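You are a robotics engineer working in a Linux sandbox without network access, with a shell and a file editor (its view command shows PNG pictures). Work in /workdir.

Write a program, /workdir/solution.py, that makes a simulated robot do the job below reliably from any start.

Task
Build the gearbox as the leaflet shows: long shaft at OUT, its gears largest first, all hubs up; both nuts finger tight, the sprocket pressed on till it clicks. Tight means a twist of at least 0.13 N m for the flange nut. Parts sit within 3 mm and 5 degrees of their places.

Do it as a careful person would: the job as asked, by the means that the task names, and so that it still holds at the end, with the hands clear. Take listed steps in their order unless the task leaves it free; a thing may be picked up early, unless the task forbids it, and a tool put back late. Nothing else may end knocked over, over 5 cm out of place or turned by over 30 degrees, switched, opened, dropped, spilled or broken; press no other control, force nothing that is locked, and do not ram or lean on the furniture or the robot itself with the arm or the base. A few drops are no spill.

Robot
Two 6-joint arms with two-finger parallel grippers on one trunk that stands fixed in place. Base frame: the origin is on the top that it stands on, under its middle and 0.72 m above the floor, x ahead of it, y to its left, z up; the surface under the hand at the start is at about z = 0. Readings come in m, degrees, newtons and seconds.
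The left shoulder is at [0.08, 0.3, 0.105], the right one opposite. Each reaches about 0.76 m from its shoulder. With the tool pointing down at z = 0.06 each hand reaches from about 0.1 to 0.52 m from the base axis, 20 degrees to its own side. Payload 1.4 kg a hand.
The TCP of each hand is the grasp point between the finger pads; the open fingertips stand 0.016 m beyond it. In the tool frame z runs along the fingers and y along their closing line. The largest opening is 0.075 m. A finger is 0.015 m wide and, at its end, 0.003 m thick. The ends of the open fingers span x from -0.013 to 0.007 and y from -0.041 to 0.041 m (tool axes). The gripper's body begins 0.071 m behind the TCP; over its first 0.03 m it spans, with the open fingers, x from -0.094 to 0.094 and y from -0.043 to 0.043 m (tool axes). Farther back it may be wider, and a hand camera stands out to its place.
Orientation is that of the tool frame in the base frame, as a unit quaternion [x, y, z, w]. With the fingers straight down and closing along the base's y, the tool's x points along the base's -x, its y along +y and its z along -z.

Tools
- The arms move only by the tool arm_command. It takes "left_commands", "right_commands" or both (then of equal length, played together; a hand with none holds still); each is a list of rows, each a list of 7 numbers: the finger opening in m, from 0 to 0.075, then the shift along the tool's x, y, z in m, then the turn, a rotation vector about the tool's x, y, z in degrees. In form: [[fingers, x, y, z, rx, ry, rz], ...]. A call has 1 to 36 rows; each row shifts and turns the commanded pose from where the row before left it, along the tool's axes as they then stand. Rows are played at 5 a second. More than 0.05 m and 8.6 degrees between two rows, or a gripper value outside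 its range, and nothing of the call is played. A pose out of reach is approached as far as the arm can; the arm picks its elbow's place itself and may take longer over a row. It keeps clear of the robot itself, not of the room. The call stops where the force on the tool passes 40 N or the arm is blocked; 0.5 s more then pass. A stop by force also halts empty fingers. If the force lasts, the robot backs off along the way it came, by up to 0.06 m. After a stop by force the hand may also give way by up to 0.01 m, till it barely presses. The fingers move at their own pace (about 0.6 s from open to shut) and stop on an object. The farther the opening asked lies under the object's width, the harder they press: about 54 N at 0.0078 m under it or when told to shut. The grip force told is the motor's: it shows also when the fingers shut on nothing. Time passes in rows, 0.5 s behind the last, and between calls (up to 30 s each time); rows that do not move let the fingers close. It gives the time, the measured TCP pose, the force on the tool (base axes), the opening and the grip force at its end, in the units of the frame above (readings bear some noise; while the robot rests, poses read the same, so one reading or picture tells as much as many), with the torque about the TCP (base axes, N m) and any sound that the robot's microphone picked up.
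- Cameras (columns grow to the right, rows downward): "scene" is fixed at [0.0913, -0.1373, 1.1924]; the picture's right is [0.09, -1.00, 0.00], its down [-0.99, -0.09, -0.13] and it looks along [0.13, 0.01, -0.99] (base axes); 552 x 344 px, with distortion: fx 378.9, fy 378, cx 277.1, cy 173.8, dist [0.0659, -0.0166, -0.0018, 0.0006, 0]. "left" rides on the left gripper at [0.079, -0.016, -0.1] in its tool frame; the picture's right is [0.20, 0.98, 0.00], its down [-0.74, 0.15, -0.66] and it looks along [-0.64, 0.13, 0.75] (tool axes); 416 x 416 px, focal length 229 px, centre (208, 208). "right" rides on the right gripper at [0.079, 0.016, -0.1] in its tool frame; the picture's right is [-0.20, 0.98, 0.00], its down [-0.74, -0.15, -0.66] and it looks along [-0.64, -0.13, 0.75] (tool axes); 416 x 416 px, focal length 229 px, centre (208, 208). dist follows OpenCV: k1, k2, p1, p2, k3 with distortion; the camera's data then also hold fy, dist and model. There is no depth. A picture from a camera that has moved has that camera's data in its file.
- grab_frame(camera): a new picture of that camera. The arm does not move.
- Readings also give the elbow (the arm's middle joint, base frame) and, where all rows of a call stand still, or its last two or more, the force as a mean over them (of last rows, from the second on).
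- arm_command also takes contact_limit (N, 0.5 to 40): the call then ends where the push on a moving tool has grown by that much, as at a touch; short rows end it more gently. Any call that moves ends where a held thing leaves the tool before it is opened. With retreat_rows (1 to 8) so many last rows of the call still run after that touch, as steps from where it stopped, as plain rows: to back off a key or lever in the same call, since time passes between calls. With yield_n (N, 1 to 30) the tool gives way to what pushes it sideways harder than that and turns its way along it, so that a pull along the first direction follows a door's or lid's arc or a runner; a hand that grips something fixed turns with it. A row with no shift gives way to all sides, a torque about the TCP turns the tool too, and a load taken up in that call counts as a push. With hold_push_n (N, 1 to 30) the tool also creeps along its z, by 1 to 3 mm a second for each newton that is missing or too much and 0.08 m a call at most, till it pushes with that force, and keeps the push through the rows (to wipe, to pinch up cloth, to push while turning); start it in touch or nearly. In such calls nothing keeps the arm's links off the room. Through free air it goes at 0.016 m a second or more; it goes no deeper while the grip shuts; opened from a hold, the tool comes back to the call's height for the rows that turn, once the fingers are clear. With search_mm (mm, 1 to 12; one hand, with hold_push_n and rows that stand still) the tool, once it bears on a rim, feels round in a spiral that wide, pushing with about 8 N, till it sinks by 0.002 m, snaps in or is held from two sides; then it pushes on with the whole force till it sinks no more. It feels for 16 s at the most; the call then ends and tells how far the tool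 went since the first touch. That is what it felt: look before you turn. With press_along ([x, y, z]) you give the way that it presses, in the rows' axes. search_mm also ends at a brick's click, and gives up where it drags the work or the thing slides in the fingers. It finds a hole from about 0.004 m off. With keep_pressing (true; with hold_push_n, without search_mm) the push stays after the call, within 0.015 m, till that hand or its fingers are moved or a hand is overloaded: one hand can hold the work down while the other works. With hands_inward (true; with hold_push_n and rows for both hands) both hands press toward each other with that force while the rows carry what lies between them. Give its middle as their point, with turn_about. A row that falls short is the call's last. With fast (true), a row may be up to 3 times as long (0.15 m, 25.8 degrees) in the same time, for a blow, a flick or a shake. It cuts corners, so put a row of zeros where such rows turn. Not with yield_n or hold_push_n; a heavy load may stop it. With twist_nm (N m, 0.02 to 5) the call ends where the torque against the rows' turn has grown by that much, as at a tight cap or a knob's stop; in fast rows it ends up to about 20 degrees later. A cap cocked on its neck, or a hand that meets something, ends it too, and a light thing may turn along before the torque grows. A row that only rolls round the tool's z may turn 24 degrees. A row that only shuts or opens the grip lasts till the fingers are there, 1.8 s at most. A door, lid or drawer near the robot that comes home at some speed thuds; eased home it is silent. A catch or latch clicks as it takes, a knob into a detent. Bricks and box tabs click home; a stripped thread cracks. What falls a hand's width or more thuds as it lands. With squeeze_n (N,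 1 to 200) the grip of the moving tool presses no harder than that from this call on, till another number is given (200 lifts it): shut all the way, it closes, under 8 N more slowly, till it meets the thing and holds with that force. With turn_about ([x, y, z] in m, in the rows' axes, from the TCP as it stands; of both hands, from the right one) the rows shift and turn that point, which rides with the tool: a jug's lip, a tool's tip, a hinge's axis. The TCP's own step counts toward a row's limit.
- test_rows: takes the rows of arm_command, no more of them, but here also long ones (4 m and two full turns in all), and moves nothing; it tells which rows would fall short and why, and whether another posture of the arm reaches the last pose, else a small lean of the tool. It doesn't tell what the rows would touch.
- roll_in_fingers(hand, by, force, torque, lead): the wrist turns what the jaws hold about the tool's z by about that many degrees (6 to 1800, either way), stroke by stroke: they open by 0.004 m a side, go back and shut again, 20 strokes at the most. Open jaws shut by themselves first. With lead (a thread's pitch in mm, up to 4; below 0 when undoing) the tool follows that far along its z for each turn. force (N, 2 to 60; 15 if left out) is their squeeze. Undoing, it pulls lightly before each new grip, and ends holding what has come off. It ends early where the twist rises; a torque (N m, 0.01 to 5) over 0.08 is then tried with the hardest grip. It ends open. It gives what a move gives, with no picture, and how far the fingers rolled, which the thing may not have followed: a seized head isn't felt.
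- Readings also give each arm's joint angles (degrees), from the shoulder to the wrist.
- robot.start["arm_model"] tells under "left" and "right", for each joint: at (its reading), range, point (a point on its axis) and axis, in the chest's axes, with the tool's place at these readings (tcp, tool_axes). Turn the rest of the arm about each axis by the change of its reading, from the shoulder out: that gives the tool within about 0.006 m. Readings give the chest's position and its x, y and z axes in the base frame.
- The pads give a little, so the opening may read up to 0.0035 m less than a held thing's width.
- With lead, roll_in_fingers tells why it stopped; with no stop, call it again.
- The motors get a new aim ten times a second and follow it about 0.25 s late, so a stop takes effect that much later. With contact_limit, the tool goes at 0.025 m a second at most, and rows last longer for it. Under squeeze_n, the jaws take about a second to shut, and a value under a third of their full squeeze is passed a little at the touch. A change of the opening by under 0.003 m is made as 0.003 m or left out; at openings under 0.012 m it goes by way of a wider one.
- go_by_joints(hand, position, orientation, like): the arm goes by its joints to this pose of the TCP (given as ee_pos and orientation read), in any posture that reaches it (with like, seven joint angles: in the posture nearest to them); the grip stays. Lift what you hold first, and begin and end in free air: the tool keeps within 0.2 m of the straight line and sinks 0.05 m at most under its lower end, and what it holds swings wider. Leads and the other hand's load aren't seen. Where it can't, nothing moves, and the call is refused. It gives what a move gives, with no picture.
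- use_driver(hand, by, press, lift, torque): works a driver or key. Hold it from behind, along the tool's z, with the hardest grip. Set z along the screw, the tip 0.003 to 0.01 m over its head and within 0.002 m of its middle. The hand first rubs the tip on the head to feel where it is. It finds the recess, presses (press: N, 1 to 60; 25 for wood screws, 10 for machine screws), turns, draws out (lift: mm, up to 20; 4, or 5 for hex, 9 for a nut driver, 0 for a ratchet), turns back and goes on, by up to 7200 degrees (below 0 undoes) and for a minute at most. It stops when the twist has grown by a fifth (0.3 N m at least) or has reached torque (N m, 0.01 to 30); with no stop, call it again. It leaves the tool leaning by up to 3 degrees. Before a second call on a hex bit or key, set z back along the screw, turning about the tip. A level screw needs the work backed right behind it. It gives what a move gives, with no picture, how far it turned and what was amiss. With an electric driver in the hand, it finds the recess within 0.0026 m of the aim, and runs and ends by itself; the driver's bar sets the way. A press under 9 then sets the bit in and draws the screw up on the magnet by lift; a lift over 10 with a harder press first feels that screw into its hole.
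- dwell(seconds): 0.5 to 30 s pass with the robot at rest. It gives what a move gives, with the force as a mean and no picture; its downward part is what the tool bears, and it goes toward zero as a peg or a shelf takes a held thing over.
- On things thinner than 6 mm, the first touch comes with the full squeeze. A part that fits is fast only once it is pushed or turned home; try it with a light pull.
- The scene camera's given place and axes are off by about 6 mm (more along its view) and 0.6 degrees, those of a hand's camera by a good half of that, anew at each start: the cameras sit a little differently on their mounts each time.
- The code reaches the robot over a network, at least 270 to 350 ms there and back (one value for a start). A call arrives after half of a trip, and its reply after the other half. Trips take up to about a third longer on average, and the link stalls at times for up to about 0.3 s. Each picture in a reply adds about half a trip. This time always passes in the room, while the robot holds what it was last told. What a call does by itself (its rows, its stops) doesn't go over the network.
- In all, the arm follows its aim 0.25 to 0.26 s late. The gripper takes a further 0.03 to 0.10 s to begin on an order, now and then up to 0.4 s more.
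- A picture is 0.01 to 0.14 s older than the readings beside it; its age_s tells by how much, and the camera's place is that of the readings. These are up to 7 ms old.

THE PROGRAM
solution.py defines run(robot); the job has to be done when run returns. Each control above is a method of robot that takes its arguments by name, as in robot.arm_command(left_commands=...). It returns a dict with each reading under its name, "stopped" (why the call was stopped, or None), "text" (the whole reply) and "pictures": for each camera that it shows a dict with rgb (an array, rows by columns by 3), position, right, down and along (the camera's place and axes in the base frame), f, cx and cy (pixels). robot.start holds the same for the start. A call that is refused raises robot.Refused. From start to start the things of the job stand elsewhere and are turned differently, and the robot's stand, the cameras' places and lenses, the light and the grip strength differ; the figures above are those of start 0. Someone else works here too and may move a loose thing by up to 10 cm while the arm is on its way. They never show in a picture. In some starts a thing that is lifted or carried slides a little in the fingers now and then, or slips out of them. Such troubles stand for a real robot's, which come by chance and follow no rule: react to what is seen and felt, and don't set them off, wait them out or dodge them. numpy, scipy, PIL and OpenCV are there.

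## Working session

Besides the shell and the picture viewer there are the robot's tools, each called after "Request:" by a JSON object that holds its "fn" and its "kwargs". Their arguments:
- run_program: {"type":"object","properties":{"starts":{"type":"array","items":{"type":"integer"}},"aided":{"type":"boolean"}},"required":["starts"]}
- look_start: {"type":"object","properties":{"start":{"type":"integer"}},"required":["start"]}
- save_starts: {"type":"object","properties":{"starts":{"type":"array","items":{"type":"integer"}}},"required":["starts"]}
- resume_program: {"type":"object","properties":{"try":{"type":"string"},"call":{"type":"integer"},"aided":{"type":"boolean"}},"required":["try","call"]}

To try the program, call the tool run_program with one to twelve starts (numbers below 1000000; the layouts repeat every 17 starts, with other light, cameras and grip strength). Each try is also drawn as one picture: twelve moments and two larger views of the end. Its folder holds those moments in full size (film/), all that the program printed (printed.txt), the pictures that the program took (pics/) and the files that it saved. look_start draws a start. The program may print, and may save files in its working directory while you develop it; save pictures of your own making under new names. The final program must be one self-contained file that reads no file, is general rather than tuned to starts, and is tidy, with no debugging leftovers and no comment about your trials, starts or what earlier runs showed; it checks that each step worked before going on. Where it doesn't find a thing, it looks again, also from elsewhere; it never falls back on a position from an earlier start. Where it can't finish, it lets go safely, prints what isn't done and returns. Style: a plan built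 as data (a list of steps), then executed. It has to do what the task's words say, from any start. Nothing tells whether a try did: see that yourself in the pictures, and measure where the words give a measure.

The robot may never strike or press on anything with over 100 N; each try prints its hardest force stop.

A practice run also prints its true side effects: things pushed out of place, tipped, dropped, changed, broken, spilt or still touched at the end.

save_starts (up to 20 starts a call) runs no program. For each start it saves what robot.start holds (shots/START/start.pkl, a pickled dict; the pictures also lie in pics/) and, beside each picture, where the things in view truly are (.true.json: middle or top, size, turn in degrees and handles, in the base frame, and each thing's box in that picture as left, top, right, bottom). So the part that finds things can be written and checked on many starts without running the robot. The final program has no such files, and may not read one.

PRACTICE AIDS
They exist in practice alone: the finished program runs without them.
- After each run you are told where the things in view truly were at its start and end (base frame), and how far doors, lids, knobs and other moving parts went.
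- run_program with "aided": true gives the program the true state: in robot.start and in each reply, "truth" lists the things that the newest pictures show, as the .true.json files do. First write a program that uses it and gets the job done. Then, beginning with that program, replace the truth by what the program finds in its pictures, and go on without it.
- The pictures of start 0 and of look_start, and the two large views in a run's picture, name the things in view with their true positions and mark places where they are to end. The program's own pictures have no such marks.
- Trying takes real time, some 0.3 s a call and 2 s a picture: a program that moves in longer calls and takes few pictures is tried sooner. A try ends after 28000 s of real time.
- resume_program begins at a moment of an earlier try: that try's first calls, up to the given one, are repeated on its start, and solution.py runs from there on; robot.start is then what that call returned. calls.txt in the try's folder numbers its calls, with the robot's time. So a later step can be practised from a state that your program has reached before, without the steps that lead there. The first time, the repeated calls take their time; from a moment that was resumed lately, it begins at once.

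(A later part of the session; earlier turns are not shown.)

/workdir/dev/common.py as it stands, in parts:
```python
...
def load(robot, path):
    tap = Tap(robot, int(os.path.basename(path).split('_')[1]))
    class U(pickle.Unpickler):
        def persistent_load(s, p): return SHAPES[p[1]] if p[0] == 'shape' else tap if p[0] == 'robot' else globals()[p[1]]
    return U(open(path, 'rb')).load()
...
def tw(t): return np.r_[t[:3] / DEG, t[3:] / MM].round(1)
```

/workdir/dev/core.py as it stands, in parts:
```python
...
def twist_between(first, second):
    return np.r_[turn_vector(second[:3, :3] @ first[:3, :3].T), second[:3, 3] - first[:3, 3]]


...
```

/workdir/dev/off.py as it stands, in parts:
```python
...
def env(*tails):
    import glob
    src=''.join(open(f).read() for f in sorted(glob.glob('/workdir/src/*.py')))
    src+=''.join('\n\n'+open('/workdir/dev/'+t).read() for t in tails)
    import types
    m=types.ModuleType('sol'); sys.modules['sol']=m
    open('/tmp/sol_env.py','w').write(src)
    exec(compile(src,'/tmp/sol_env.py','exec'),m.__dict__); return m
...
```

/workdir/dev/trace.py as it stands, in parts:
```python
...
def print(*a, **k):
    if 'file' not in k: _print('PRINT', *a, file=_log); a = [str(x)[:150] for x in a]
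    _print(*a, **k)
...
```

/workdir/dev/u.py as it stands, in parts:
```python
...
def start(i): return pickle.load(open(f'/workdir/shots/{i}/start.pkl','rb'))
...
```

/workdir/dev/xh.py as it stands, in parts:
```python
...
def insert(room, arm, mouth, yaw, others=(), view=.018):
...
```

```bash
cd /workdir && grep -n "DROP\|inspect\|pick_fallen\|put_down\|PRINT\|^==" runs/024_start8/log.txt | cut -c1-230; echo; awk '/== short/,0' runs/024_start1/log.txt | cut -c1-220 | head -120
```

```text
48:== bearing on the OUT side 167.7 call 54
58:== bearing on the IN side 207.9 call 73
62:DROP bearing flip [505.1 245.8  -0. ] true [526. 235.] z[ 0. 11.] tilt 0 yaw -165.0
63:PRINT bearing on the IN side: injected drop
66:  98 inspect bearing at [509.7 245.4  73.6] -> True fallen False lean 0 [514.9 245.7   5.5] true [526. 235.] z[ 0. 11.] tilt 0 yaw -165.0
78:== short shaft on the IN side 297.1 call 126
82:DROP short shaft plain [493.5 398.5   0. ] true [408. 380.] z[-5. 25.] tilt 93 yaw -156.0
83:PRINT short shaft on the IN side: injected drop
87:  154 inspect short shaft at [495.  402.5  76.4] -> True fallen True lean 88 [393.3 385.8  13.2] true [408. 380.] z[-5. 25.] tilt 93 yaw -156.0
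90:   !! 163 pick_fallen the fingers did not close on the short shaft as they should
91:PRINT short shaft on the IN side: the fingers did not close on the short shaft as they should
98:  176 inspect short shaft at [449.5 386.4  13.3] -> True fallen True lean 91 [393.7 384.1  11.2] true [408. 378.] z[-7. 27.] tilt 93 yaw -107.0
101:  184 pick_fallen left short shaft w 14.0 lean 91 alpha 96 at [396.  385.9   7.5] true [408. 379.] z[-7. 27.] tilt 93 yaw -108.0
104:  193 put_down [360. 380.   0.] yaw 135 pitch 90 tilt 5
115:  200 inspect short shaft at [359.9 379.4   0. ] -> True fallen True lean 96 [359.8 374.9  12.8] true [376. 368.] z[-6. 26.] tilt 93 yaw -116.0
118:  211 pick_fallen left short shaft w 14.4 lean 103 alpha 70 at [358.4 375.7   2. ] true [372. 372.] z[-7. 28.] tilt 93 yaw -119.0
121:  223 put_down [360. 380.   0.] yaw 135 pitch 90 tilt 24
130:  231 inspect short shaft at [363.3 380.3   0. ] -> True fallen True lean 94 [367.1 375.7  10.7] true [380. 372.] z[-7. 27.] tilt 93 yaw 58.0
133:  237 pick_fallen left short shaft w 14.0 lean 92 alpha -52 at [368.4 373.8   8.9] true [380. 372.] z[-7. 27.] tilt 93 yaw 57.0
136:  245 put_down [400. 340.   0.] yaw 105 pitch 0 tilt 55
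146:== long shaft on the OUT side 716.9 call 267
150:DROP long shaft plain [497.2 342.1   0. ] true [386. 396.] z[-9. 30.] tilt 92 yaw -173.0
151:PRINT long shaft on the OUT side: injected drop
162:  294 inspect long shaft at [488.3 337.9  72.7] -> True fallen True lean 94 [369.9 400.4  11.6] true [386. 396.] z[-9. 30.] tilt 92 yaw -173.0
165:  301 pick_fallen left long shaft w 14.4 lean 92 alpha 64 at [370.2 399.6   9.6] true [386. 396.] z[-10.  30.] tilt 92 yaw -173.0
168:  312 put_down [380. 340.   0.] yaw 0 pitch 0 tilt 63
182:== small red gear on the IN side 897.0 call 344
194:== large red gear on the OUT side 944.5 call 372
199:PRINT large red gear on the OUT side: the left arm was stopped: stopped in row 4 (left hand): the held thing left the tool; the commanded pose is now the measured one
202:  387 inspect large red gear at [281.  -81.6  92.1] -> True fallen False lean 0 [279.2 -75.5   9.5] true [280. -74.] z[ 0. 19.] tilt 0 yaw -107.0
216:== small yellow gear on the IN side 1042.5 call 413
220:DROP small yellow gear edge [332.5 462.8   0. ] true [351. 458.] z[ 0. 19.] tilt 0 yaw -150.0
221:PRINT small yellow gear on the IN side: injected drop
224:  435 inspect small yellow gear at [332.8 463.1  76.5] -> True fallen False lean 0 [333.2 464.5   9.5] true [351. 458.] z[ 0. 19.] tilt 0 yaw -150.0
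236:== large yellow gear on the OUT side 1130.3 call 464
248:== large blue gear on the IN side 1182.3 call 494
252:DROP large blue gear edge [214.3 449.8   0. ] true [229. 444.] z[ 0. 19.] tilt 0 yaw 46.0
253:PRINT large blue gear on the IN side: injected drop
256:  518 inspect large blue gear at [214.1 450.7  77.1] -> True fallen False lean 0 [210.6 445.4   9.5] true [229. 444.] z[ 0. 19.] tilt 0 yaw 46.0
266:== small blue gear on the OUT side 1261.2 call 539
277:== large green gear on the IN side 1304.6 call 563
289:== small green gear on the OUT side 1349.8 call 590
301:== bridge 1409.7 call 620
306:PRINT bridge: the left arm was stopped: stopped in row 7 (left hand): the held thing left the tool; the commanded pose is now the measured one
310:  634 inspect bridge at [245.4 131.6 172.2] -> True fallen False lean 0 [267.2 131.    6.5] true [274. 130.] z[ 0. 12.] tilt 0 yaw 84.0
322:== nut on the IN side 1477.6 call 660
326:DROP nut edge [506.  120.3  -0. ] true [559. 127.] z[ 0. 12.] tilt 0 yaw 4.0
327:PRINT nut on the IN side: injected drop
330:  681 inspect nut at [506.8 119.5  78.5] -> True fallen False lean 0 [541.1  93.4   6. ] true [546.  83.] z[ 0. 12.] tilt 0 yaw -157.0
369:== nut on the OUT side 1772.1 call 773
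407:== sprocket on the OUT side 2018.9 call 860
412:  879 put_down [260.   0.   0.] yaw 60 pitch 0 tilt 15
431:PRINT The gearbox is built.

== short shaft on the IN side 431.3 call 171
  173 look r48 [True] short shaft [  0.1   0.1  -2.3 116.8 228.3   6.2] at [509.5   9.1   5.8] true [510. -12.] z[  6. 112.] tilt 0 yaw -90.0
  176 look r49 [True] short shaft [  0.1   0.1  -2.3 116.6 228.3   6.2] at [509.3   9.1   5.8] true [510. -12.] z[  6. 112.] tilt 0 yaw -90.0
  182 close_on right short shaft w 14.1 tilt 30 yaw 0 at [509.3   9.6   5.8]
DROP short shaft plain [509.3   9.6   0. ] true [510. -12.] z[  6. 112.] tilt 0 yaw -14.0
PRINT short shaft on the IN side: injected drop
  194 look r50 [] 
  196 look r51 [] 
  200 look l52 [] 
  200 inspect short shaft at [520.3  22.2  78.3] -> True fallen False lean 1 [509.7   9.4  57.3] true [510. -12.] z[  6. 112.] tilt 0 yaw -14.0
  205 look r53 [True] short shaft [  0.   -0.8  -2.1 115.3 228.9   8.9] at [508.8   8.8   8.5] true [510. -12.] z[  6. 112.] tilt 0 yaw -14.0
  208 look r54 [True] short shaft [  0.   -0.7  -2.1 115.4 228.7   8.4] at [508.9   8.6   7.9] true [510. -12.] z[  6. 112.] tilt 0 yaw -14.0
  214 close_on right short shaft w 14.2 tilt 30 yaw -0 at [508.9   8.1   7.9]
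  217 look r55 [True] short shaft [-0.6 -0.3 15.4 -4.6 22.5 44.7] at [ 396.8 -202.    44.3] true [ 392. -217.] z[ 42. 148.] tilt 1 yaw 4.0
  221 look r56 [True] short shaft [-0.1  0.1 15.2  0.1 24.9 31.4] at [ 401.4 -199.3   31. ] true [ 397. -215.] z[ 29. 135.] tilt 1 yaw 3.0
  222 push aim 20.1 got [ 0.   0.1 15.2 -0.6 25.  22.4] F [ 0.   0.2 -0.6]
  223 push aim 8.1 got [ 0.   0.1 15.2 -0.8 25.7 15.4] F [-0.2 -1.2  4.6]
  227 look r57 [True] short shaft [-0.  -0.5 15.2  0.2 25.1 15.5] at [ 401.4 -199.1   15.1] true [ 395. -215.] z[ 14. 120.] tilt 0 yaw 3.0
  227 lies_home True
== long shaft on the OUT side 575.2 call 227
  230 look r58 [True] long shaft [ -0.    0.   -2.2 116.2 173.    6.5] at [511.8 -47.    6. ] true [510. -68.] z[  6. 134.] tilt 0 yaw -90.0
  233 look r59 [True] long shaft [ -0.    0.   -2.2 116.2 173.    6.5] at [511.8 -47.    6. ] true [510. -68.] z[  6. 134.] tilt 0 yaw -90.0
  236 close_on right long shaft w 14.3 tilt 25 yaw 15 at [511.9 -47.4   6. ]
DROP long shaft plain [511.9 -47.4   0. ] true [495. -75.] z[ 19. 147.] tilt 0 yaw -90.0
PRINT long shaft on the OUT side: injected drop
  250 look r60 [False] long shaft [  2.  -10.7  -6.9  55.6 -18.1  71.9] at [ 458.3 -240.4   71.5] true [ 413. -263.] z[ 22. 151.] tilt 23 yaw -94.0
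  251 look r61 [False] long shaft [  2.  -10.7  -6.9  55.6 -18.1  71.9] at [ 458.3 -240.5   71.6] true [ 413. -263.] z[ 22. 151.] tilt 23 yaw -94.0
PRINT long shaft on the OUT side: the long shaft is not in the fingers as it was taken
   ~~ 258 {'stopped in row 5 (right hand)': 'the arm was blocked; the commanded pose is now the measured one'} stopped in row 5 (right hand): the arm was blocked; the commanded pose [ 459.  -239.8  137.2] [0.7 0.3 0. ] [
PRINT long shaft on the OUT side: the right arm was stopped: stopped in row 5 (right hand): the arm was blocked; the commanded pose is now the measured one
  267 look r62 [True] long shaft [  2.1   5.3  -7.4 -20.7 -27.4  32.7] at [ 382.4 -252.7   32.4] true [ 333. -273.] z[ 32. 130.] tilt 55 yaw -89.0
  271 look r63 [False] long shaft [ -0.2   0.4  -7.   -2.4 -25.2  35.1] at [ 400.7 -249.8   34.7] true [ 347. -269.] z[ 28. 132.] tilt 50 yaw -90.0
  275 look r64 [False] long shaft [  0.1  -0.1  -7.1   1.  -24.4  33. ] at [ 404.1 -248.8   32.7] true [ 350. -268.] z[ 25. 130.] tilt 50 yaw -90.0
  279 look r65 [False] long shaft [  0.1  -0.   -7.   -0.9 -24.9  33.4] at [ 402.1 -249.3   33. ] true [ 348. -268.] z[ 25. 131.] tilt 50 yaw -90.0
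  280 push aim 20.1 got [  0.   -0.1  -7.1   5.  -24.7  24.7] F [-0.6  0.1 -1.2]
  281 push aim 8.1 got [  0.   -0.1  -7.1   9.3 -24.4  15.8] F [-0.9  0.3  0.5]
  285 look r66 [False] long shaft [ -0.    0.   -7.1  -0.  -25.   14. ] at [ 403.1 -249.4   13.6] true [ 352. -266.] z[18. 56.] tilt 92 yaw -84.0
  289 look r67 [False] long shaft [ -0.    0.   -7.1  -0.  -25.   14. ] at [ 403.1 -249.4   13.6] true [ 352. -266.] z[18. 56.] tilt 92 yaw -84.0
  293 look r68 [False] long shaft [ -0.    0.   -7.1  -0.  -25.   14. ] at [ 403.1 -249.4   13.6] true [ 352. -266.] z[18. 56.] tilt 92 yaw -84.0
  295 look r69 [False] long shaft [ -0.    0.   -7.1   0.  -25.   14. ] at [ 403.1 -249.4   13.6] true [ 352. -266.] z[18. 56.] tilt 92 yaw -84.0
   !! 295 lies_home the long shaft is not at its place
PRINT long shaft on the OUT side: the long shaft is not at its place
  301 look r70 [] 
  305 look r71 [] 
  305 adopt small green gear True [ 440.1 -443.2]
  308 look r72 [] 
  308 inspect long shaft at [ 403.1 -249.4   13.6] -> True fallen True lean 94 [ 359.8 -252.    36.7] true [ 352. -266.] z[18. 56.] tilt 92 yaw -84.0
  312 look r73 [True] long shaft [  -4.4   92.5    2.8 -105.1  -30.7   40. ] at [ 298.4 -259.    39.6] 
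  315 look r74 [True] long shaft [  -4.4   92.5    2.8 -104.9  -30.7   39.8] at [ 298.6 -259.    39.4] 
  321 pick_fallen right long shaft w 14.2 lean 93 alpha 116 at [ 361.3 -251.4   36.5] true [ 352. -267.] z[18. 56.] tilt 92 yaw -84.0
   ~~ 322 {'right hand out of reach, approached as f': 'row 21 (row 21: joint 6 at its end (1 is at the shoulder); short by 0.004 m and 2.0 degree'} right hand out of reach, approached as far as the arm can [ 163.5 -110.
   !! 322 put_down the right arm was stopped: right hand out of reach, approached as far as the arm can
PRINT long shaft on the OUT side: the right arm was stopped: right hand out of reach, approached as far as the arm can
   ~~ 326 {'right hand out of reach, approached as f': 'row 1 (row 1: joint 6 at its end (1 is at the shoulder); short by 0.006 m and 0.0 degrees)'} right hand out of reach, approached as far as the arm can [ 160.2 -114.
  330 look r75 [True] long shaft [-109.6   30.2  110.7 -135.7  122.    16.8] at [ 262.2 -107.5   16.4] true [207. -86.] z[ 0. 34.] tilt 90 yaw 58.0
  333 look r76 [True] long shaft [-109.    31.4  108.9 -144.5  119.2   16.7] at [ 253.6 -110.7   16.3] true [199. -87.] z[ 0. 34.] tilt 90 yaw 56.0
  337 put_down [200. -80.   0.] yaw 150 pitch 90 tilt 26
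   ~~ 340 {'right hand out of reach, approached as f': 'row 3 (row 3: joint 4 at its end (1 is at the shoulder); short by 0.005 m and 0.0 degrees)'} right hand out of reach, approached as far as the arm can [ 173.9 -119.
  344 look r77 [] 
  344 adopt large green gear True [309.3 -76.4]
   ~~ 345 {'right hand out of reach, approached as f': 'row 17 (row 17: joint 4 at its end (1 is at the shoulder); short by 0.006 m and 5.0 degree'} right hand out of reach, approached as far as the arm can [122.6 -89.8 
   ~~ 346 {'right hand out of reach, approached as f': 'row 1 (row 1: joint 4 at its end (1 is at the shoulder); short by 0.017 m and 3.0 degrees)'} right hand out of reach, approached as far as the arm can [130.  -92.  
   ~~ 347 {'right hand out of reach, approached as f': 'row 7 (row 7: joint 4 at its end (1 is at the shoulder); short by 0.006 m and 3.0 degrees)'} right hand out of reach, approached as far as the arm can [ 162.7 -153.
  351 look r78 [] 
  351 adopt small red gear True [173.7  -3.5]
  351 adopt large green gear True [309.7 -75.5]
  351 inspect long shaft at [203.4 -78.4   0. ] -> True fallen True lean 51 [ 256.7 -105.1   50.9] true [200. -89.] z[-9. 30.] tilt 92 yaw 58.0
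  355 look r79 [True] long shaft [  86.4    6.9 -151.5  -93.6  133.     9.1] at [303.9 -94.9   8.7] true [200. -89.] z[-9. 30.] tilt 92 yaw 58.0
  358 look r80 [False] long shaft [  86.3    6.9 -151.5  -93.7  133.1    9.1] at [303.9 -94.7   8.8] true [200. -89.] z[-9. 30.] tilt 92 yaw 58.0
   !! 358 pick_fallen the long shaft is not where it was
PRINT long shaft on the OUT side: the long shaft is not where it was
  367 look r81 [] 
  367 adopt large blue gear True [303.1 124. ]
  367 adopt bridge True [ 287.1 -292. ]
  367 adopt small yellow gear True [387.1  66. ]
  367 adopt nut True [ 421.1 -364. ]
   ~~ 368 {'right hand out of reach, approached as f': 'row 1 (row 1: joint 4 at its end (1 is at the shoulder); short by 0.006 m and 3.0 degrees)'} right hand out of reach, approached as far as the arm can [ 215.6 -113.
   ~~ 369 {'right hand out of reach, approached as f': 'row 2 (row 2: joint 4 at its end (1 is at the shoulder); short by 0.007 m and 2.0 degrees)'} right hand out of reach, approached as far as the arm can [ 226.4 -108.
   ~~ 370 {'right hand out of reach, approached as f': 'row 5 (row 5: joint 4 at its end (1 is at the shoulder); short by 0.005 m and 3.0 degrees)'} right hand out of reach, approached as far as the arm can [ 255.1 -115.
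  375 look l82 [] 
  380 look l83 [] 
  380 adopt small yellow gear True [390.6  69.3]
  380 adopt nut True [ 492.6 -240.7]
  380 inspect long shaft at [303.9 -94.7   8.8] -> True fallen True lean 97 [203.6 -82.2  14.8] true [200. -89.] z[-9. 30.] tilt 92 yaw 58.0
   ~~ 383 {'right hand out of reach, approached as f': 'row 9 (row 9: joint 4 at its end (1 is at the shoulder); short by 0.016 m and 5.0 degrees)'} right hand out of reach, approached as far as the arm can [ 191.6 -543.
   !! 383 pick_fallen the right arm was stopped: right hand out of reach, approached as far as the arm can
PRINT long shaft on the OUT side: the right arm was stopped: right hand out of reach, approached as far as the arm can
   ~~ 388 {'right hand out of reach, approached as f': 'row 1 (row 1: joint 4 at its end (1 is at the shoulder); short by 0.026 m and 1.0 degrees)'} right hand out of reach, approached as far as the arm can [ 195.2 -542.
   !! 388 pick_fallen the right arm was stopped: right hand out of reach, approached as far as the arm can
PRINT long shaft on the OUT side: the right arm was stopped: right hand out of reach, approached as far as the arm can
PRINT gave up on the long shaft on the OUT side
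PRINT Not done: long shaft on the OUT side, small red gear on the IN side, large red gear on the OUT side, small yellow gear on the IN side, large yellow gear on the OUT side, large blue gear on the IN side, small blue g
```

```bash
cd /workdir && grep -E "^(321|322|323|324|325|326|327|339|340|341|342|345|346|347|383|388) " runs/024_start1/replies.txt | cut -c1-900 | sed -e 's/right_//g' ; python - <<'EOF'
import sys; sys.path.insert(0,'dev')
import u, numpy as np
s=u.start(1); print(s['arm_model']['right']['range'])
EOF
```

```text
321 arm_command {'commands': 3} {'stopped': None, 't': 762.2, 'ee_pos': [0.3472, -0.2688, 0.0413], 'orientation': [-0.058, 0.982, -0.015, 0.177], 'contact_force': [1.2, 0.1, 2.3], 'mean force': [1.34, 0.09, 1.36], 'torque': [0.02, 0.04, -0.03], 'width': 0.0142, 'grasp_force': 57.1, 'joint angles': [8.0, -2.1, 0.0, 126.1, 35.8, 93.4, 0.7], "right joints allow a turn about the tool's z of": [120.0, -120.0], 'stops so far': 1}
322 arm_command {'commands': 29} {'stopped': None, 't': 767.6, 'ee_pos': [0.17, -0.1268, 0.1261], 'orientation': [0.368, 0.896, 0.026, 0.248], 'contact_force': [1.1, -0.2, -1.4], 'torque': [-0.08, 0.06, 0.18], 'width': 0.0142, 'grasp_force': 57.1, 'joint angles': [70.3, -21.8, 0.0, 122.3, 77.6, 118.8, 114.5], 'right hand out of reach, approached as far as the arm can': 'row 21 (row 21: joint 6 at its end (1 is at the shoulder); short by 0.004 m and 2.0 degrees)', "right joints allow a turn about the tool's z of": [0.0, -250.0], 'stops so far': 1}
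323 arm_command {'left_commands': 2} {'stopped': None, 't': 768.8, 'left_ee_pos': [0.1003, 0.5974, 0.1956], 'left_orientation': [-0.652, 0.73, 0.136, 0.154], 'left_contact_force': [0.8, -0.7, 0.5], 'left_mean force': [0.05, -0.15, -0.09], 'left_torque': [-0.01, -0.02, 0.0], 'left_width': 0.075, 'left_grasp_force': 0.1, 'left_joint angles': [-82.3, -4.4, 0.0, 93.1, 67.5, 90.3, 1.2], "left joints allow a turn about the tool's z of": [120.0, -120.0], 'stops so far': 1}
324 arm_command {'left_commands': 3} {'stopped': None, 't': 770.2, 'left_ee_pos': [0.1003, 0.5974, 0.1956], 'left_orientation': [-0.652, 0.73, 0.136, 0.154], 'left_contact_force': [0.0, -0.1, -0.4], 'left_mean force': [-0.16, -0.09, -0.13], 'left_torque': [0.01, -0.02, 0.02], 'left_width': 0.075, 'left_grasp_force': 0.0, 'left_joint angles': [-82.3, -4.4, 0.0, 93.1, 67.5, 90.3, 1.2], "left joints allow a turn about the tool's z of": [120.0, -120.0], 'stops so far': 1}
325 arm_command {'commands': 2} {'stopped': None, 't': 771.5, 'ee_pos': [0.1699, -0.1269, 0.126], 'orientation': [0.368, 0.896, 0.026, 0.248], 'contact_force': [1.4, -0.8, -1.8], 'mean force': [1.67, -0.51, -1.46], 'torque': [-0.09, 0.05, 0.15], 'width': 0.0142, 'grasp_force': 56.8, 'joint angles': [70.3, -21.8, 0.0, 122.3, 77.6, 118.8, 114.5], "right joints allow a turn about the tool's z of": [0.0, -250.0], 'stops so far': 1}
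326 arm_command {'commands': 4} {'stopped': None, 't': 772.5, 'ee_pos': [0.1667, -0.1305, 0.1268], 'orientation': [0.361, 0.899, 0.018, 0.249], 'contact_force': [1.0, -2.4, -3.1], 'torque': [-0.12, 0.07, 0.24], 'width': 0.0142, 'grasp_force': 57.3, 'joint angles': [70.8, -21.8, 0.0, 122.1, 78.9, 118.8, 114.4], 'right hand out of reach, approached as far as the arm can': 'row 1 (row 1: joint 6 at its end (1 is at the shoulder); short by 0.006 m and 0.0 degrees)', "right joints allow a turn about the tool's z of": [0.0, -250.0], 'stops so far': 1}
327 arm_command {'commands': 35} {'stopped': None, 't': 780.5, 'ee_pos': [0.2476, -0.0905, 0.0747], 'orientation': [0.936, -0.276, -0.209, -0.062], 'contact_force': [-0.8, -0.2, -1.7], 'torque': [-0.09, -0.02, 0.0], 'width': 0.0142, 'grasp_force': 57.2, 'joint angles': [42.0, 6.4, 0.0, 108.8, 71.8, 65.7, -106.7], "right joints allow a turn about the tool's z of": [240.0, -10.0], 'stops so far': 1}
339 arm_command {'commands': 6} {'stopped': None, 't': 798.8, 'ee_pos': [0.1514, -0.1345, 0.1794], 'orientation': [0.938, -0.34, 0.037, -0.058], 'contact_force': [-0.4, -0.2, -1.2], 'torque': [0.03, -0.01, 0.02], 'width': 0.075, 'grasp_force': 0.1, 'joint angles': [77.5, -19.5, 0.0, 108.9, 84.5, 95.0, -62.9], "right joints allow a turn about the tool's z of": [200.0, -50.0], 'stops so far': 1}
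340 arm_command {'commands': 7} {'stopped': None, 't': 800.3, 'ee_pos': [0.1819, -0.1333, 0.2006], 'orientation': [0.937, -0.343, 0.041, -0.06], 'contact_force': [-1.2, -0.7, -2.0], 'torque': [0.03, 0.02, -0.02], 'width': 0.075, 'grasp_force': 0.1, 'joint angles': [69.2, -16.6, 0.0, 102.1, 87.4, 94.6, -70.9], 'right hand out of reach, approached as far as the arm can': 'row 3 (row 3: joint 4 at its end (1 is at the shoulder); short by 0.005 m and 0.0 degrees)', "right joints allow a turn about the tool's z of": [190.0, -10.0], 'stops so far': 1}
341 arm_command {'commands': 11} {'stopped': None, 't': 803.4, 'ee_pos': [0.1139, -0.1294, 0.1548], 'orientation': [-0.64, 0.761, 0.053, 0.086], 'contact_force': [0.7, 0.5, 0.4], 'torque': [-0.03, 0.03, 0.01], 'width': 0.075, 'grasp_force': 0.0, 'joint angles': [74.4, -21.0, 0.0, 113.9, 75.4, 90.5, -5.8], "right joints allow a turn about the tool's z of": [140.0, -120.0], 'stops so far': 1}
342 arm_command {'commands': 5} {'stopped': None, 't': 805.2, 'ee_pos': [0.0895, -0.135, 0.1732], 'orientation': [-0.638, 0.763, 0.057, 0.086], 'contact_force': [0.6, -0.4, -0.9], 'torque': [0.04, 0.0, 0.0], 'width': 0.075, 'grasp_force': 0.1, 'joint angles': [81.1, -22.5, 0.0, 110.5, 80.2, 91.6, 1.3], "right joints allow a turn about the tool's z of": [130.0, -130.0], 'stops so far': 1}
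345 arm_command {'commands': 23} {'stopped': None, 't': 814.1, 'ee_pos': [0.1296, -0.1037, 0.207], 'orientation': [-0.031, 0.997, 0.063, 0.043], 'contact_force': [-0.3, 0.0, -1.3], 'torque': [-0.04, 0.0, -0.05], 'width': 0.075, 'grasp_force': 0.0, 'joint angles': [60.6, -14.1, 0.0, 97.6, 87.7, 90.4, 56.9], 'right hand out of reach, approached as far as the arm can': 'row 17 (row 17: joint 4 at its end (1 is at the shoulder); short by 0.006 m and 5.0 degrees)', "right joints allow a turn about the tool's z of": [20.0, -150.0], 'stops so far': 1}
346 arm_command {'commands': 23} {'stopped': None, 't': 815.2, 'ee_pos': [0.1364, -0.1061, 0.2073], 'orientation': [-0.015, 0.997, 0.063, 0.044], 'contact_force': [-0.6, -0.3, -1.1], 'torque': [-0.05, 0.02, 0.01], 'width': 0.075, 'grasp_force': 0.1, 'joint angles': [58.7, -14.1, 0.0, 97.6, 87.7, 90.5, 56.9], 'right hand out of reach, approached as far as the arm can': 'row 1 (row 1: joint 4 at its end (1 is at the shoulder); short by 0.017 m and 3.0 degrees)', "right joints allow a turn about the tool's z of": [20.0, -150.0], 'stops so far': 1}
347 arm_command {'commands': 20} {'stopped': None, 't': 817.5, 'ee_pos': [0.1658, -0.1682, 0.2041], 'orientation': [-0.33, 0.939, 0.032, 0.086], 'contact_force': [-1.1, -1.8, -0.7], 'torque': [0.04, 0.07, 0.0], 'width': 0.075, 'grasp_force': 0.2, 'joint angles': [50.2, -19.1, 0.0, 101.0, 87.6, 91.9, 11.3], 'right hand out of reach, approached as far as the arm can': 'row 7 (row 7: joint 4 at its end (1 is at the shoulder); short by 0.006 m and 3.0 degrees)', "right joints allow a turn about the tool's z of": [30.0, -50.0], 'stops so far': 1}
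383 arm_command {'commands': 36} {'stopped': None, 't': 957.0, 'ee_pos': [0.1753, -0.5413, 0.2232], 'orientation': [0.413, 0.904, -0.099, 0.053], 'contact_force': [-1.0, 0.6, -1.2], 'torque': [0.03, -0.05, -0.03], 'width': 0.039, 'grasp_force': 0.1, 'joint angles': [-59.1, 1.9, 0.0, 79.4, 87.3, 95.9, -10.5], 'right hand out of reach, approached as far as the arm can': 'row 9 (row 9: joint 4 at its end (1 is at the shoulder); short by 0.016 m and 5.0 degrees)', "right joints allow a turn about the tool's z of": [140.0, -110.0], 'stops so far': 1}
388 arm_command {'commands': 22} {'stopped': None, 't': 964.4, 'ee_pos': [0.1788, -0.54, 0.224], 'orientation': [0.409, 0.906, -0.1, 0.05], 'contact_force': [0.8, -1.3, 0.3], 'torque': [-0.01, -0.01, 0.02], 'width': 0.039, 'grasp_force': 0.1, 'joint angles': [-58.1, 2.2, 0.0, 78.9, 87.7, 96.3, -10.1], 'right hand out of reach, approached as far as the arm can': 'row 1 (row 1: joint 4 at its end (1 is at the shoulder); short by 0.026 m and 1.0 degrees)', "right joints allow a turn about the tool's z of": [130.0, -110.0], 'stops so far': 1}
[[-148.0, 173.0], [-88.0, 118.0], [0.0, 0.0], [2.0, 175.0], [-88.0, 88.0], [2.0, 178.0], [-118.0, 118.0]]
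```

```bash
cd /workdir/dev && cat off.py && cat > t33.py <<'EOF'
from off import *
import glob,u
M=env('common.py')
class R: 
    start={}; Refused=Exception
for d in sys.argv[1:]:
    os.chdir('/tmp')
    print(d)
    for f in sorted(glob.glob('/workdir/runs/%s/state_*'%d),key=lambda f:int(f.split('_')[-2])):
        j=M.load(R,f); a=j.arm
        print(f.split('/')[-1],a.side,M.tw(a.trail),M.tw(M.twist_between(a.told,a.aim)),a.reply.get('stops so far'))
EOF
python t33.py 024_start8 024_start1; grep -n "held thing left" -A2 ../runs/024_start8/replies.txt | cut -c1-330 | head -8
```

```text
import sys,os;sys.path.insert(0,'/workdir/dev')
import numpy as np
def env(*tails):
    import glob
    src=''.join(open(f).read() for f in sorted(glob.glob('/workdir/src/*.py')))
    src+=''.join('\n\n'+open('/workdir/dev/'+t).read() for t in tails)
    import types
    m=types.ModuleType('sol'); sys.modules['sol']=m
    open('/tmp/sol_env.py','w').write(src)
    exec(compile(src,'/tmp/sol_env.py','exec'),m.__dict__); return m
class Null:
    start={}; Refused=Exception
024_start8
state_54_0.pkl left [ 0.1 -0.3  0.  -0.  -0.8  0.9] [ 0.2 -0.5 -0.1 -0.5 -0.5  1.6] None
state_73_1.pkl left [-0.1 -0.2  0.1 -0.3 -0.7 -1.1] [-0.2 -0.6  0.2 -2.2  0.1  3.8] None
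state_126_2.pkl left [ 0.1  0.9  0.1 -1.6  0.3  3. ] [-0.   0.3  0.1 -0.6 -0.   6.2] None
state_267_3.pkl left [-0.4  0.7  0.5 -0.3  0.7  6.9] [-0.1  1.4  0.5 -0.7  0.6  2.2] None
state_344_4.pkl left [-0.4  0.5  0.3 -2.2  1.8  8.8] [-0.5  0.4  0.2 -1.5  1.4  6.9] None
state_372_5.pkl left [-0.1  0.5  0.1 -0.7 -0.2  5.7] [-0.1  0.6  0.  -1.7  0.6  7.2] None
state_413_6.pkl left [-0.7 -0.3  0.4  3.3  0.2  6.5] [-0.1  0.8  0.3 -4.   2.7  4.2] None
state_464_7.pkl left [-0.3  1.4  0.  -3.5  2.4  2.6] [-0.1  1.2  0.1 -4.6  3.   3.9] None
state_494_8.pkl left [-0.5  0.6  0.3 -3.5  3.   7.8] [-0.3  1.1  0.3 -4.8  3.7  4.7] None
state_539_9.pkl left [-0.4  1.2 -0.  -2.8  1.3  5.2] [-0.4  1.1 -0.1 -2.9  1.9  4.9] None
state_563_10.pkl left [-0.4  0.5  0.6 -0.4  3.4  5.1] [ 0.   1.1  0.5 -2.7  4.5  5.7] None
state_590_11.pkl left [-0.5  0.9  0.3 -4.1  3.8  7.6] [-0.2  1.7  0.2 -2.4  3.3  0.5] None
state_620_12.pkl left [-0.5  0.8  0.1 -1.6  3.2  4.8] [-0.2  1.3  0.1 -1.6  3.5  3.3] None
state_660_13.pkl left [-0.   0.3  0.1 -4.   7.4  7. ] [ 0.1  1.3  0.2 -4.7  6.2  3.2] None
state_773_14.pkl left [ 0.   1.5  0.2 -4.9  6.  -0.1] [ 0.3  1.6 -1.1 -4.   6.2  0.7] None
state_860_15.pkl left [-0.2  1.2 -1.  -8.   5.8  0.5] [ 0.   1.2 -1.7 -7.2  5.7 -0. ] None
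024_start1
state_54_0.pkl right [-0.2  0.3 -0.5 -2.2 -0.2 -0.2] [-0.2  0.3 -0.4 -1.8 -0.4 -1.1] None
state_90_1.pkl right [-0.  -0.1 -0.4 -0.5 -0.6  2.1] [ 0.  -0.4 -0.3 -0.7 -0.6  3.1] None
state_171_2.pkl right [ 0.2  0.2 -0.2 -0.7 -0.8 -0.4] [ 0.2 -0.2 -0.2  0.2 -0.7  2.6] None
state_227_3.pkl right [ 0.4 -1.1 -0.2  4.1  0.2  3.9] [ 0.  -0.  -0.2 -0.1 -0.8  1.9] None
380:380 arm_command {'left_commands': 17} {'stopped': 'stopped in row 4 (left hand): the held thing left the tool; the commanded pose is now the measured one', 't': 970.1, 'left_ee_pos': [0.2782, -0.0966, 0.131], 'left_orientation': [0.512, 0.823, -0.114, 0.219], 'left_contact_force': [-0.2, -0.3, -0.5], 'left_torque': [-0.01, 0
381-381 arm_command {'left_commands': 2} {'stopped': None, 't': 971.4, 'left_ee_pos': [0.2782, -0.0966, 0.1311], 'left_orientation': [0.512, 0.823, -0.114, 0.219], 'left_contact_force': [0.0, 0.2, -0.8], 'left_mean force': [0.14, 0.36, -0.29], 'left_torque': [-0.02, 0.01, 0.02], 'left_width': 0.0, 'left_grasp_force': 36.5, 'left
382-382 arm_command {'left_commands': 3} {'stopped': None, 't': 973.1, 'left_ee_pos': [0.2784, -0.0964, 0.1311], 'left_orientation': [0.512, 0.823, -0.114, 0.219], 'left_contact_force': [-0.5, 0.0, -0.7], 'left_mean force': [0.14, -0.26, 0.22], 'left_torque': [-0.02, 0.0, -0.01], 'left_width': 0.0082, 'left_grasp_force': 0.2, 'l
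--
628:628 arm_command {'left_commands': 14} {'stopped': 'stopped in row 7 (left hand): the held thing left the tool; the commanded pose is now the measured one', 't': 1426.3, 'left_ee_pos': [0.2521, 0.1184, 0.1927], 'left_orientation': [0.766, 0.639, 0.018, 0.072], 'left_contact_force': [1.1, -1.3, 0.8], 'left_torque': [0.03, -0.0
629-629 arm_command {'left_commands': 2} {'stopped': None, 't': 1427.7, 'left_ee_pos': [0.252, 0.1181, 0.1926], 'left_orientation': [0.767, 0.638, 0.018, 0.072], 'left_contact_force': [-0.4, -0.7, 0.9], 'left_mean force': [-0.07, -0.09, 0.02], 'left_torque': [-0.04, 0.01, -0.01], 'left_width': 0.0, 'left_grasp_force': 39.3, 'lef
630-630 arm_command {'left_commands': 3} {'stopped': None, 't': 1429.3, 'left_ee_pos': [0.2519, 0.118, 0.1926], 'left_orientation': [0.767, 0.638, 0.018, 0.072], 'left_contact_force': [-0.3, -0.3, -0.4], 'left_mean force': [0.09, 0.16, 0.0], 'left_torque': [0.04, 0.01, 0.02], 'left_width': 0.0082, 'left_grasp_force': 0.1, 'left_
```

```bash
cd /workdir && cat > /tmp/q.py <<'EOF'
import glob,re,ast,numpy as np
A=[]
for f in glob.glob('runs/*/replies.txt'):
    for l in open(f):
        m=re.findall(r"(left|right)_joint angles': (\[[^\]]*\])",l)
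        for s,a in m: A.append(ast.literal_eval(a))
        if 'out of reach' in l and '024_start1' not in f: print(f.split('/')[1],l.split()[0],m[-1] if m else '',re.findall(r"can': '([^']*)'",l))
A=np.array(A); print(A.min(0),A.max(0)); print(np.sort(A[:,6])[[0,1,2,5,10,20,-20,-10,-5,-3,-2,-1]])
EOF
python /tmp/q.py | cut -c1-250 | tail -30
```

```text
023_start20 147 ('left', '[-69.3, -32.0, 0.0, 150.7, 34.6, 59.4, -46.4]') []
013_start8 330 ('left', '[-12.5, 59.3, 0.0, 21.3, 77.7, 90.9, -15.1]') ['row 5 (row 5: joint 4 at its end (1 is at the shoulder); short by 0.009 m and 1.0 degrees)']
019_start13 81 ('right', '[81.3, 44.2, 0.0, 49.8, 77.0, 90.1, 37.8]') ['row 5 (row 5: the arm would meet the other arm; short by 0.009 m and 1.0 degrees)']
019_start13 89 ('right', '[81.5, 44.6, 0.0, 50.6, 77.3, 90.6, 38.4]') ['row 1 (row 1: the arm would meet the other arm; short by 0.013 m and 1.0 degrees)']
019_start13 94 ('right', '[81.5, 45.6, 0.0, 49.5, 78.0, 90.7, 38.4]') ['row 1 (row 1: the arm would meet the other arm; short by 0.01 m and 0.0 degrees)']
019_start13 98 ('right', '[81.4, 44.9, 0.0, 49.4, 77.3, 90.0, 38.5]') ['row 1 (row 1: the arm would meet the other arm; short by 0.012 m and 1.0 degrees)']
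019_start13 106 ('right', '[81.5, 44.6, 0.0, 49.7, 77.3, 89.9, 38.6]') ['row 1 (row 1: the arm would meet the other arm; short by 0.011 m and 1.0 degrees)']
019_start13 114 ('right', '[81.4, 46.2, 0.0, 47.0, 79.6, 90.0, 38.7]') ['row 1 (row 1: the arm would meet the other arm; short by 0.011 m and 1.0 degrees)']
019_start13 122 ('right', '[81.3, 44.9, 0.0, 50.8, 76.4, 90.1, 38.4]') ['row 1 (row 1: the arm would meet the other arm; short by 0.005 m and 1.0 degrees)']
019_start13 130 ('right', '[81.3, 44.9, 0.0, 49.2, 77.6, 90.0, 38.4]') ['row 1 (row 1: the arm would meet the other arm; short by 0.009 m and 1.0 degrees)']
019_start13 138 ('right', '[81.3, 45.0, 0.0, 50.5, 76.9, 90.3, 38.7]') ['row 1 (row 1: the arm would meet the other arm; short by 0.007 m and 1.0 degrees)']
019_start13 143 ('right', '[81.4, 45.1, 0.0, 50.2, 77.1, 90.3, 38.7]') ['row 1 (row 1: the arm would meet the other arm; short by 0.008 m and 0.0 degrees)']
023_start28 193 ('left', '[-85.8, -14.1, 0.0, 88.2, 87.5, 83.0, -5.5]') ['row 21 (row 21: joint 4 at its end (1 is at the shoulder); short by 0.006 m and 1.0 degrees)']
023_start28 204 ('left', '[23.3, 60.5, 0.0, 18.4, 80.9, 58.4, -67.1]') []
023_start28 231 ('left', '[39.3, 20.0, 0.0, 63.1, 87.7, 94.2, 38.2]') ['row 14 (row 14: joint 4 at its end (1 is at the shoulder); short by 0.011 m and 4.0 degrees)']
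023_start26 132 ('left', '[86.4, 51.2, 0.0, 70.0, 82.1, 134.8, -58.4]') []
017_start14 31 ('right', '[126.5, -12.4, 0.0, 79.7, 82.4, 91.1, -18.0]') []
017_start14 32 ('right', '[126.7, -12.4, 0.0, 79.7, 82.5, 91.2, -17.9]') []
[-113.6  -49.1    0.    18.3  -18.4   27.4 -115. ] [148.4  60.6   0.  158.6  87.8 148.3 115.2]
[-115.  -115.  -114.9 -107.  -105.2 -102.3  113.   114.5  115.2  115.2
  115.2  115.2]
```

```bash
cd /workdir && sed -n 82,145p runs/024_start8/log.txt | cut -c1-200; cat dev/sh.py
```

```text
DROP short shaft plain [493.5 398.5   0. ] true [408. 380.] z[-5. 25.] tilt 93 yaw -156.0
PRINT short shaft on the IN side: injected drop
  150 look l38 [] 
  152 look l39 [] 
  154 look l40 [] 
  154 inspect short shaft at [495.  402.5  76.4] -> True fallen True lean 88 [393.3 385.8  13.2] true [408. 380.] z[-5. 25.] tilt 93 yaw -156.0
  156 look l41 [True] short shaft [ 129.4   -8.7 -122.1   71.2  219.2   13.5] at [450.1 386.6  13.2] true [408. 380.] z[-5. 25.] tilt 93 yaw -156.0
  158 look l42 [True] short shaft [ 129.1   -8.8 -122.2   70.5  219.1   13.6] at [449.5 386.4  13.3] true [408. 380.] z[-5. 25.] tilt 93 yaw -156.0
   !! 163 pick_fallen the fingers did not close on the short shaft as they should
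PRINT short shaft on the IN side: the fingers did not close on the short shaft as they should
  171 look l43 [] 
  173 look l44 [] 
  176 look l45 [] 
  176 adopt long shaft True [494.6 340.6]
  176 adopt nut True [506.6 120.6]
  176 adopt nut True [552.6 136.6]
  176 inspect short shaft at [449.5 386.4  13.3] -> True fallen True lean 91 [393.7 384.1  11.2] true [408. 378.] z[-7. 27.] tilt 93 yaw -107.0
  178 look l46 [True] short shaft [  1.2  91.9  -1.6 -35.4 221.7  10.2] at [343.5 385.7   9.9] true [408. 378.] z[-7. 27.] tilt 93 yaw -107.0
  181 look l47 [True] short shaft [  1.9  90.5  -1.3 -35.2 221.9   8.3] at [343.8 385.9   7.9] true [408. 378.] z[-7. 27.] tilt 93 yaw -107.0
  184 pick_fallen left short shaft w 14.0 lean 91 alpha 96 at [396.  385.9   7.5] true [408. 379.] z[-7. 27.] tilt 93 yaw -108.0
  186 look l48 [True] short shaft [-98.4  42.8 100.9  13.5 176.7  28.2] at [393.8 342.4  27.9] true [376. 371.] z[14. 49.] tilt 94 yaw 22.0
  189 look l49 [False] short shaft [-99.6  43.1 100.2  16.6 177.2  18.6] at [396.9 342.9  18.3] true [379. 371.] z[ 4. 38.] tilt 93 yaw 26.0
  193 put_down [360. 380.   0.] yaw 135 pitch 90 tilt 5
  196 look l50 [] 
  196 adopt large blue gear True [214.7 446.2]
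  198 look l51 [] 
  198 adopt long shaft True [496.5 341. ]
  198 adopt nut True [506.5 119. ]
  198 adopt nut True [552.5 137. ]
  200 look l52 [] 
  200 adopt long shaft True [495.6 343. ]
  200 adopt nut True [553.6 137. ]
  200 adopt nut True [505.6 119. ]
  200 inspect short shaft at [359.9 379.4   0. ] -> True fallen True lean 96 [359.8 374.9  12.8] true [376. 368.] z[-6. 26.] tilt 93 yaw -116.0
  202 look l53 [True] short shaft [ 41.5  97.  -32.6 -56.3 248.9  16.8] at [322.3 411.8  16.4] true [376. 368.] z[-6. 26.] tilt 93 yaw -116.0
  205 look l54 [True] short shaft [ 41.5  96.5 -32.7 -55.9 249.1  14.1] at [322.6 412.   13.7] true [376. 368.] z[-6. 26.] tilt 93 yaw -116.0
  211 pick_fallen left short shaft w 14.4 lean 103 alpha 70 at [358.4 375.7   2. ] true [372. 372.] z[-7. 28.] tilt 93 yaw -119.0
  216 look l55 [True] short shaft [-94.5  42.4 105.1  11.4 174.2  16.7] at [392.1 339.4  16.4] true [370. 370.] z[-1. 45.] tilt 80 yaw 6.0
  219 look l56 [True] short shaft [-99.3  43.1  99.8  14.8 177.5  19.2] at [395.6 342.7  18.9] true [375. 371.] z[ 2. 38.] tilt 85 yaw 20.0
  223 put_down [360. 380.   0.] yaw 135 pitch 90 tilt 24
  227 look l57 [] 
  227 adopt large blue gear True [216.5 446.6]
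  229 look l58 [] 
  231 look l59 [] 
  231 adopt large green gear True [293.3 309.4]
  231 adopt long shaft True [497.3 341.4]
  231 adopt nut True [505.3 119.4]
  231 adopt nut True [551.3 137.4]
  231 inspect short shaft at [363.3 380.3   0. ] -> True fallen True lean 94 [367.1 375.7  10.7] true [380. 372.] z[-7. 27.] tilt 93 yaw 58.0
  233 look l60 [True] short shaft [-102.5   44.3   97.7   25.8  170.8   10.9] at [406.6 336.5  10.5] true [380. 372.] z[-7. 27.] tilt 93 yaw 58.0
  235 look l61 [True] short shaft [-102.2   43.7   97.7   24.8  171.7   11.5] at [405.6 337.2  11.2] true [380. 372.] z[-7. 27.] tilt 93 yaw 58.0
  237 pick_fallen left short shaft w 14.0 lean 92 alpha -52 at [368.4 373.8   8.9] true [380. 372.] z[-7. 27.] tilt 93 yaw 57.0
  240 look l62 [True] short shaft [  2.2  -1.7 102.9  17.4 172.4  16.1] at [398.1 337.8  15.7] true [414. 333.] z[ 21. 127.] tilt 1 yaw 114.0
  242 look l63 [True] short shaft [  0.3   0.3 103.1  20.5 172.9   8. ] at [401.2 338.4   7.7] true [416. 336.] z[ 13. 120.] tilt 2 yaw 115.0
  245 put_down [400. 340.   0.] yaw 105 pitch 0 tilt 55
  248 look l64 [True] short shaft [ -0.    0.  102.9  21.3 174.6   0.4] at [401.9 340.1   0. ] true [416. 334.] z[  0. 106.] tilt 0 yaw 115.0
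  251 look l65 [True] short shaft [ -0.1   0.1 106.9  21.3 174.3   0.3] at [402.  339.8  -0. ] true [416. 334.] z[  0. 106.] tilt 0 yaw 115.0
  254 close_on left short shaft w 14.0 tilt 0 yaw -45 at [402.3 340.2  -0. ]
  258 look l66 [True] short shaft [  0.3  -0.3 131.4  -0.6  25.6  40.7] at [384.9 190.5  40.4] true [394. 185.] z[ 40. 146.] tilt 0 yaw 139.0
  261 look l67 [True] short shaft [ -0.   -0.3 131.5  -0.3  25.3  32.2] at [385.2 190.3  32. ] true [395. 185.] z[ 31. 137.] tilt 0 yaw 140.0
  262 push aim 20.2 got [ -0.6  -0.2 131.5  -0.   25.1  22.4] F [ 0.9  0.  -0.5]
  263 push aim 8.2 got [ -0.6  -0.2 131.5   0.6  25.6  15. ] F [ 2.6 -1.4  3.2]
  267 look l68 [True] short shaft [ -0.3  -0.2 131.6   0.3  24.9  15.3] at [385.9 189.8  15. ] true [395. 185.] z[ 14. 120.] tilt 0 yaw 152.0
  267 lies_home True
"""sh.py run:idx[:thing] ... -> mosaic of hand pictures with overlays"""
from off import *
import u,pickle,glob,cv2
os.chdir('/tmp'); globals().update({k:v for k,v in vars(env()).items() if not k.startswith('__')})
_c={}
def shots(run):
    if run not in _c:
        d='/workdir/runs/'+run
        S=pickle.load(open(d+'/shots.pkl','rb'))
        fs=sorted([f for f in glob.glob(d+'/pics/*.png') if 'scene' not in f and '/000_' not in f],key=lambda f:int(os.path.basename(f).split('_')[0]))
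        assert len(fs)==len(S),(len(fs),len(S))
        for s,f in zip(S,fs): s['file']=f
        _c[run]=S
    return _c[run]
def viewof(s):
    p=u.loadpic(s['file']); v=View(p); v.pose=s['cam']; v.hide_gripper(s['tool'],s['width']); v.rgb=p['rgb']; return v
def solids_of(s,*but):
    out=[]
    for k,p in enumerate(s['poses']):
        if p is None or k in but: continue
        t=Thing(Belief(),KINDS[k]); t.local=p; out.append(t.solids())
    return np.vstack(out)
def draw(s,ks,half=60,scale=4,poses=None,lines=True):
    v=viewof(s); poses=poses or s['poses']
    c=np.int32(v.project(carry(poses[ks[0]],[0,0,SHAPES[KINDS[ks[0]]].tall/2 if SHAPES[KINDS[ks[0]]].solids else 0]))) if half<208 else np.array([208,208])
    c=np.clip(c,half,416-half); o=c-half
    im=cv2.resize(v.rgb[o[1]:o[1]+2*half,o[0]:o[0]+2*half],None,fx=scale,fy=scale,interpolation=cv2.INTER_CUBIC)
    im=np.uint8(255*(im/255.)**.8)
    if lines:
      for k in ks:
        px=Outline(v,SHAPES[KINDS[k]],poses[k],solids_of(s,k)).lay(np.zeros(6))[0]
        for p in px: cv2.circle(im,tuple(np.int32((p-o)*scale)),1,(0,255,255) if k else (255,0,255),-1)
    return im
if __name__=='__main__':
    n,half,scale=int(sys.argv[1]),int(sys.argv[2]),float(sys.argv[3]); ims=[]
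    for a in sys.argv[4:]:
        run,i,*k=a.split(':'); s=shots(run)[int(i)-1]
        ks=[int(x) for x in k if x!='n'] or [x for x,_ in s['seen'][1:2]]+[0]
        ims.append(draw(s,ks,half,scale,lines='n' not in k))
    u.mosaic(ims,n)
```

```bash
cd /workdir/dev && python sh.py 4 208 1 024_start8:38:4:n 024_start8:39:4:n 024_start8:41:4:n 024_start8:42:4:n 024_start8:46:4:n 024_start8:49:4:n 024_start8:54:4:n 024_start8:55:4:n; grep -E "^(158|159|160|161|162|163) " ../runs/024_start8/replies.txt | cut -c1-330
```

```text
158 grab_frame {'camera': 'left'} {'stopped': None, 'taken': ''}
159 arm_command {'left_commands': 4} {'stopped': None, 't': 401.2, 'left_ee_pos': [0.4014, 0.384, 0.0404], 'left_orientation': [0.016, 0.885, -0.025, 0.464], 'left_contact_force': [-0.5, -0.1, -1.0], 'left_torque': [0.0, -0.02, 0.0], 'left_width': 0.039, 'left_grasp_force': 0.0, 'left_joint angles': [-22.2, -7.1, 0.0, 147.7, -13
160 arm_command {'left_commands': 2} {'stopped': None, 't': 402.5, 'left_ee_pos': [0.4029, 0.3844, 0.0422], 'left_orientation': [0.017, 0.884, -0.024, 0.467], 'left_contact_force': [-0.2, 0.0, 0.2], 'left_torque': [0.0, -0.04, -0.01], 'left_width': 0.039, 'left_grasp_force': 0.0, 'left_joint angles': [-22.1, -7.1, 0.0, 147.4, -1
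161 arm_command {'left_commands': 2} {'stopped': None, 't': 403.7, 'left_ee_pos': [0.4037, 0.3852, 0.0431], 'left_orientation': [0.017, 0.884, -0.023, 0.467], 'left_contact_force': [0.2, 0.0, -0.5], 'left_torque': [0.0, 0.0, 0.04], 'left_width': 0.039, 'left_grasp_force': 0.0, 'left_joint angles': [-22.2, -7.1, 0.0, 147.1, -12.8
162 arm_command {'left_commands': 2} {'stopped': None, 't': 405.0, 'left_ee_pos': [0.4036, 0.3856, 0.0436], 'left_orientation': [0.017, 0.884, -0.023, 0.466], 'left_contact_force': [-0.1, 1.2, 0.3], 'left_torque': [0.05, -0.03, 0.02], 'left_width': 0.039, 'left_grasp_force': 0.2, 'left_joint angles': [-22.3, -7.1, 0.0, 146.9, -1
163 arm_command {'left_commands': 3} {'stopped': None, 't': 406.7, 'left_ee_pos': [0.404, 0.3857, 0.0448], 'left_orientation': [0.017, 0.884, -0.022, 0.468], 'left_contact_force': [0.6, 0.3, -0.3], 'left_mean force': [0.65, 0.31, -0.63], 'left_torque': [-0.03, 0.01, 0.0], 'left_width': 0.0, 'left_grasp_force': 39.7, 'left_joint 
```

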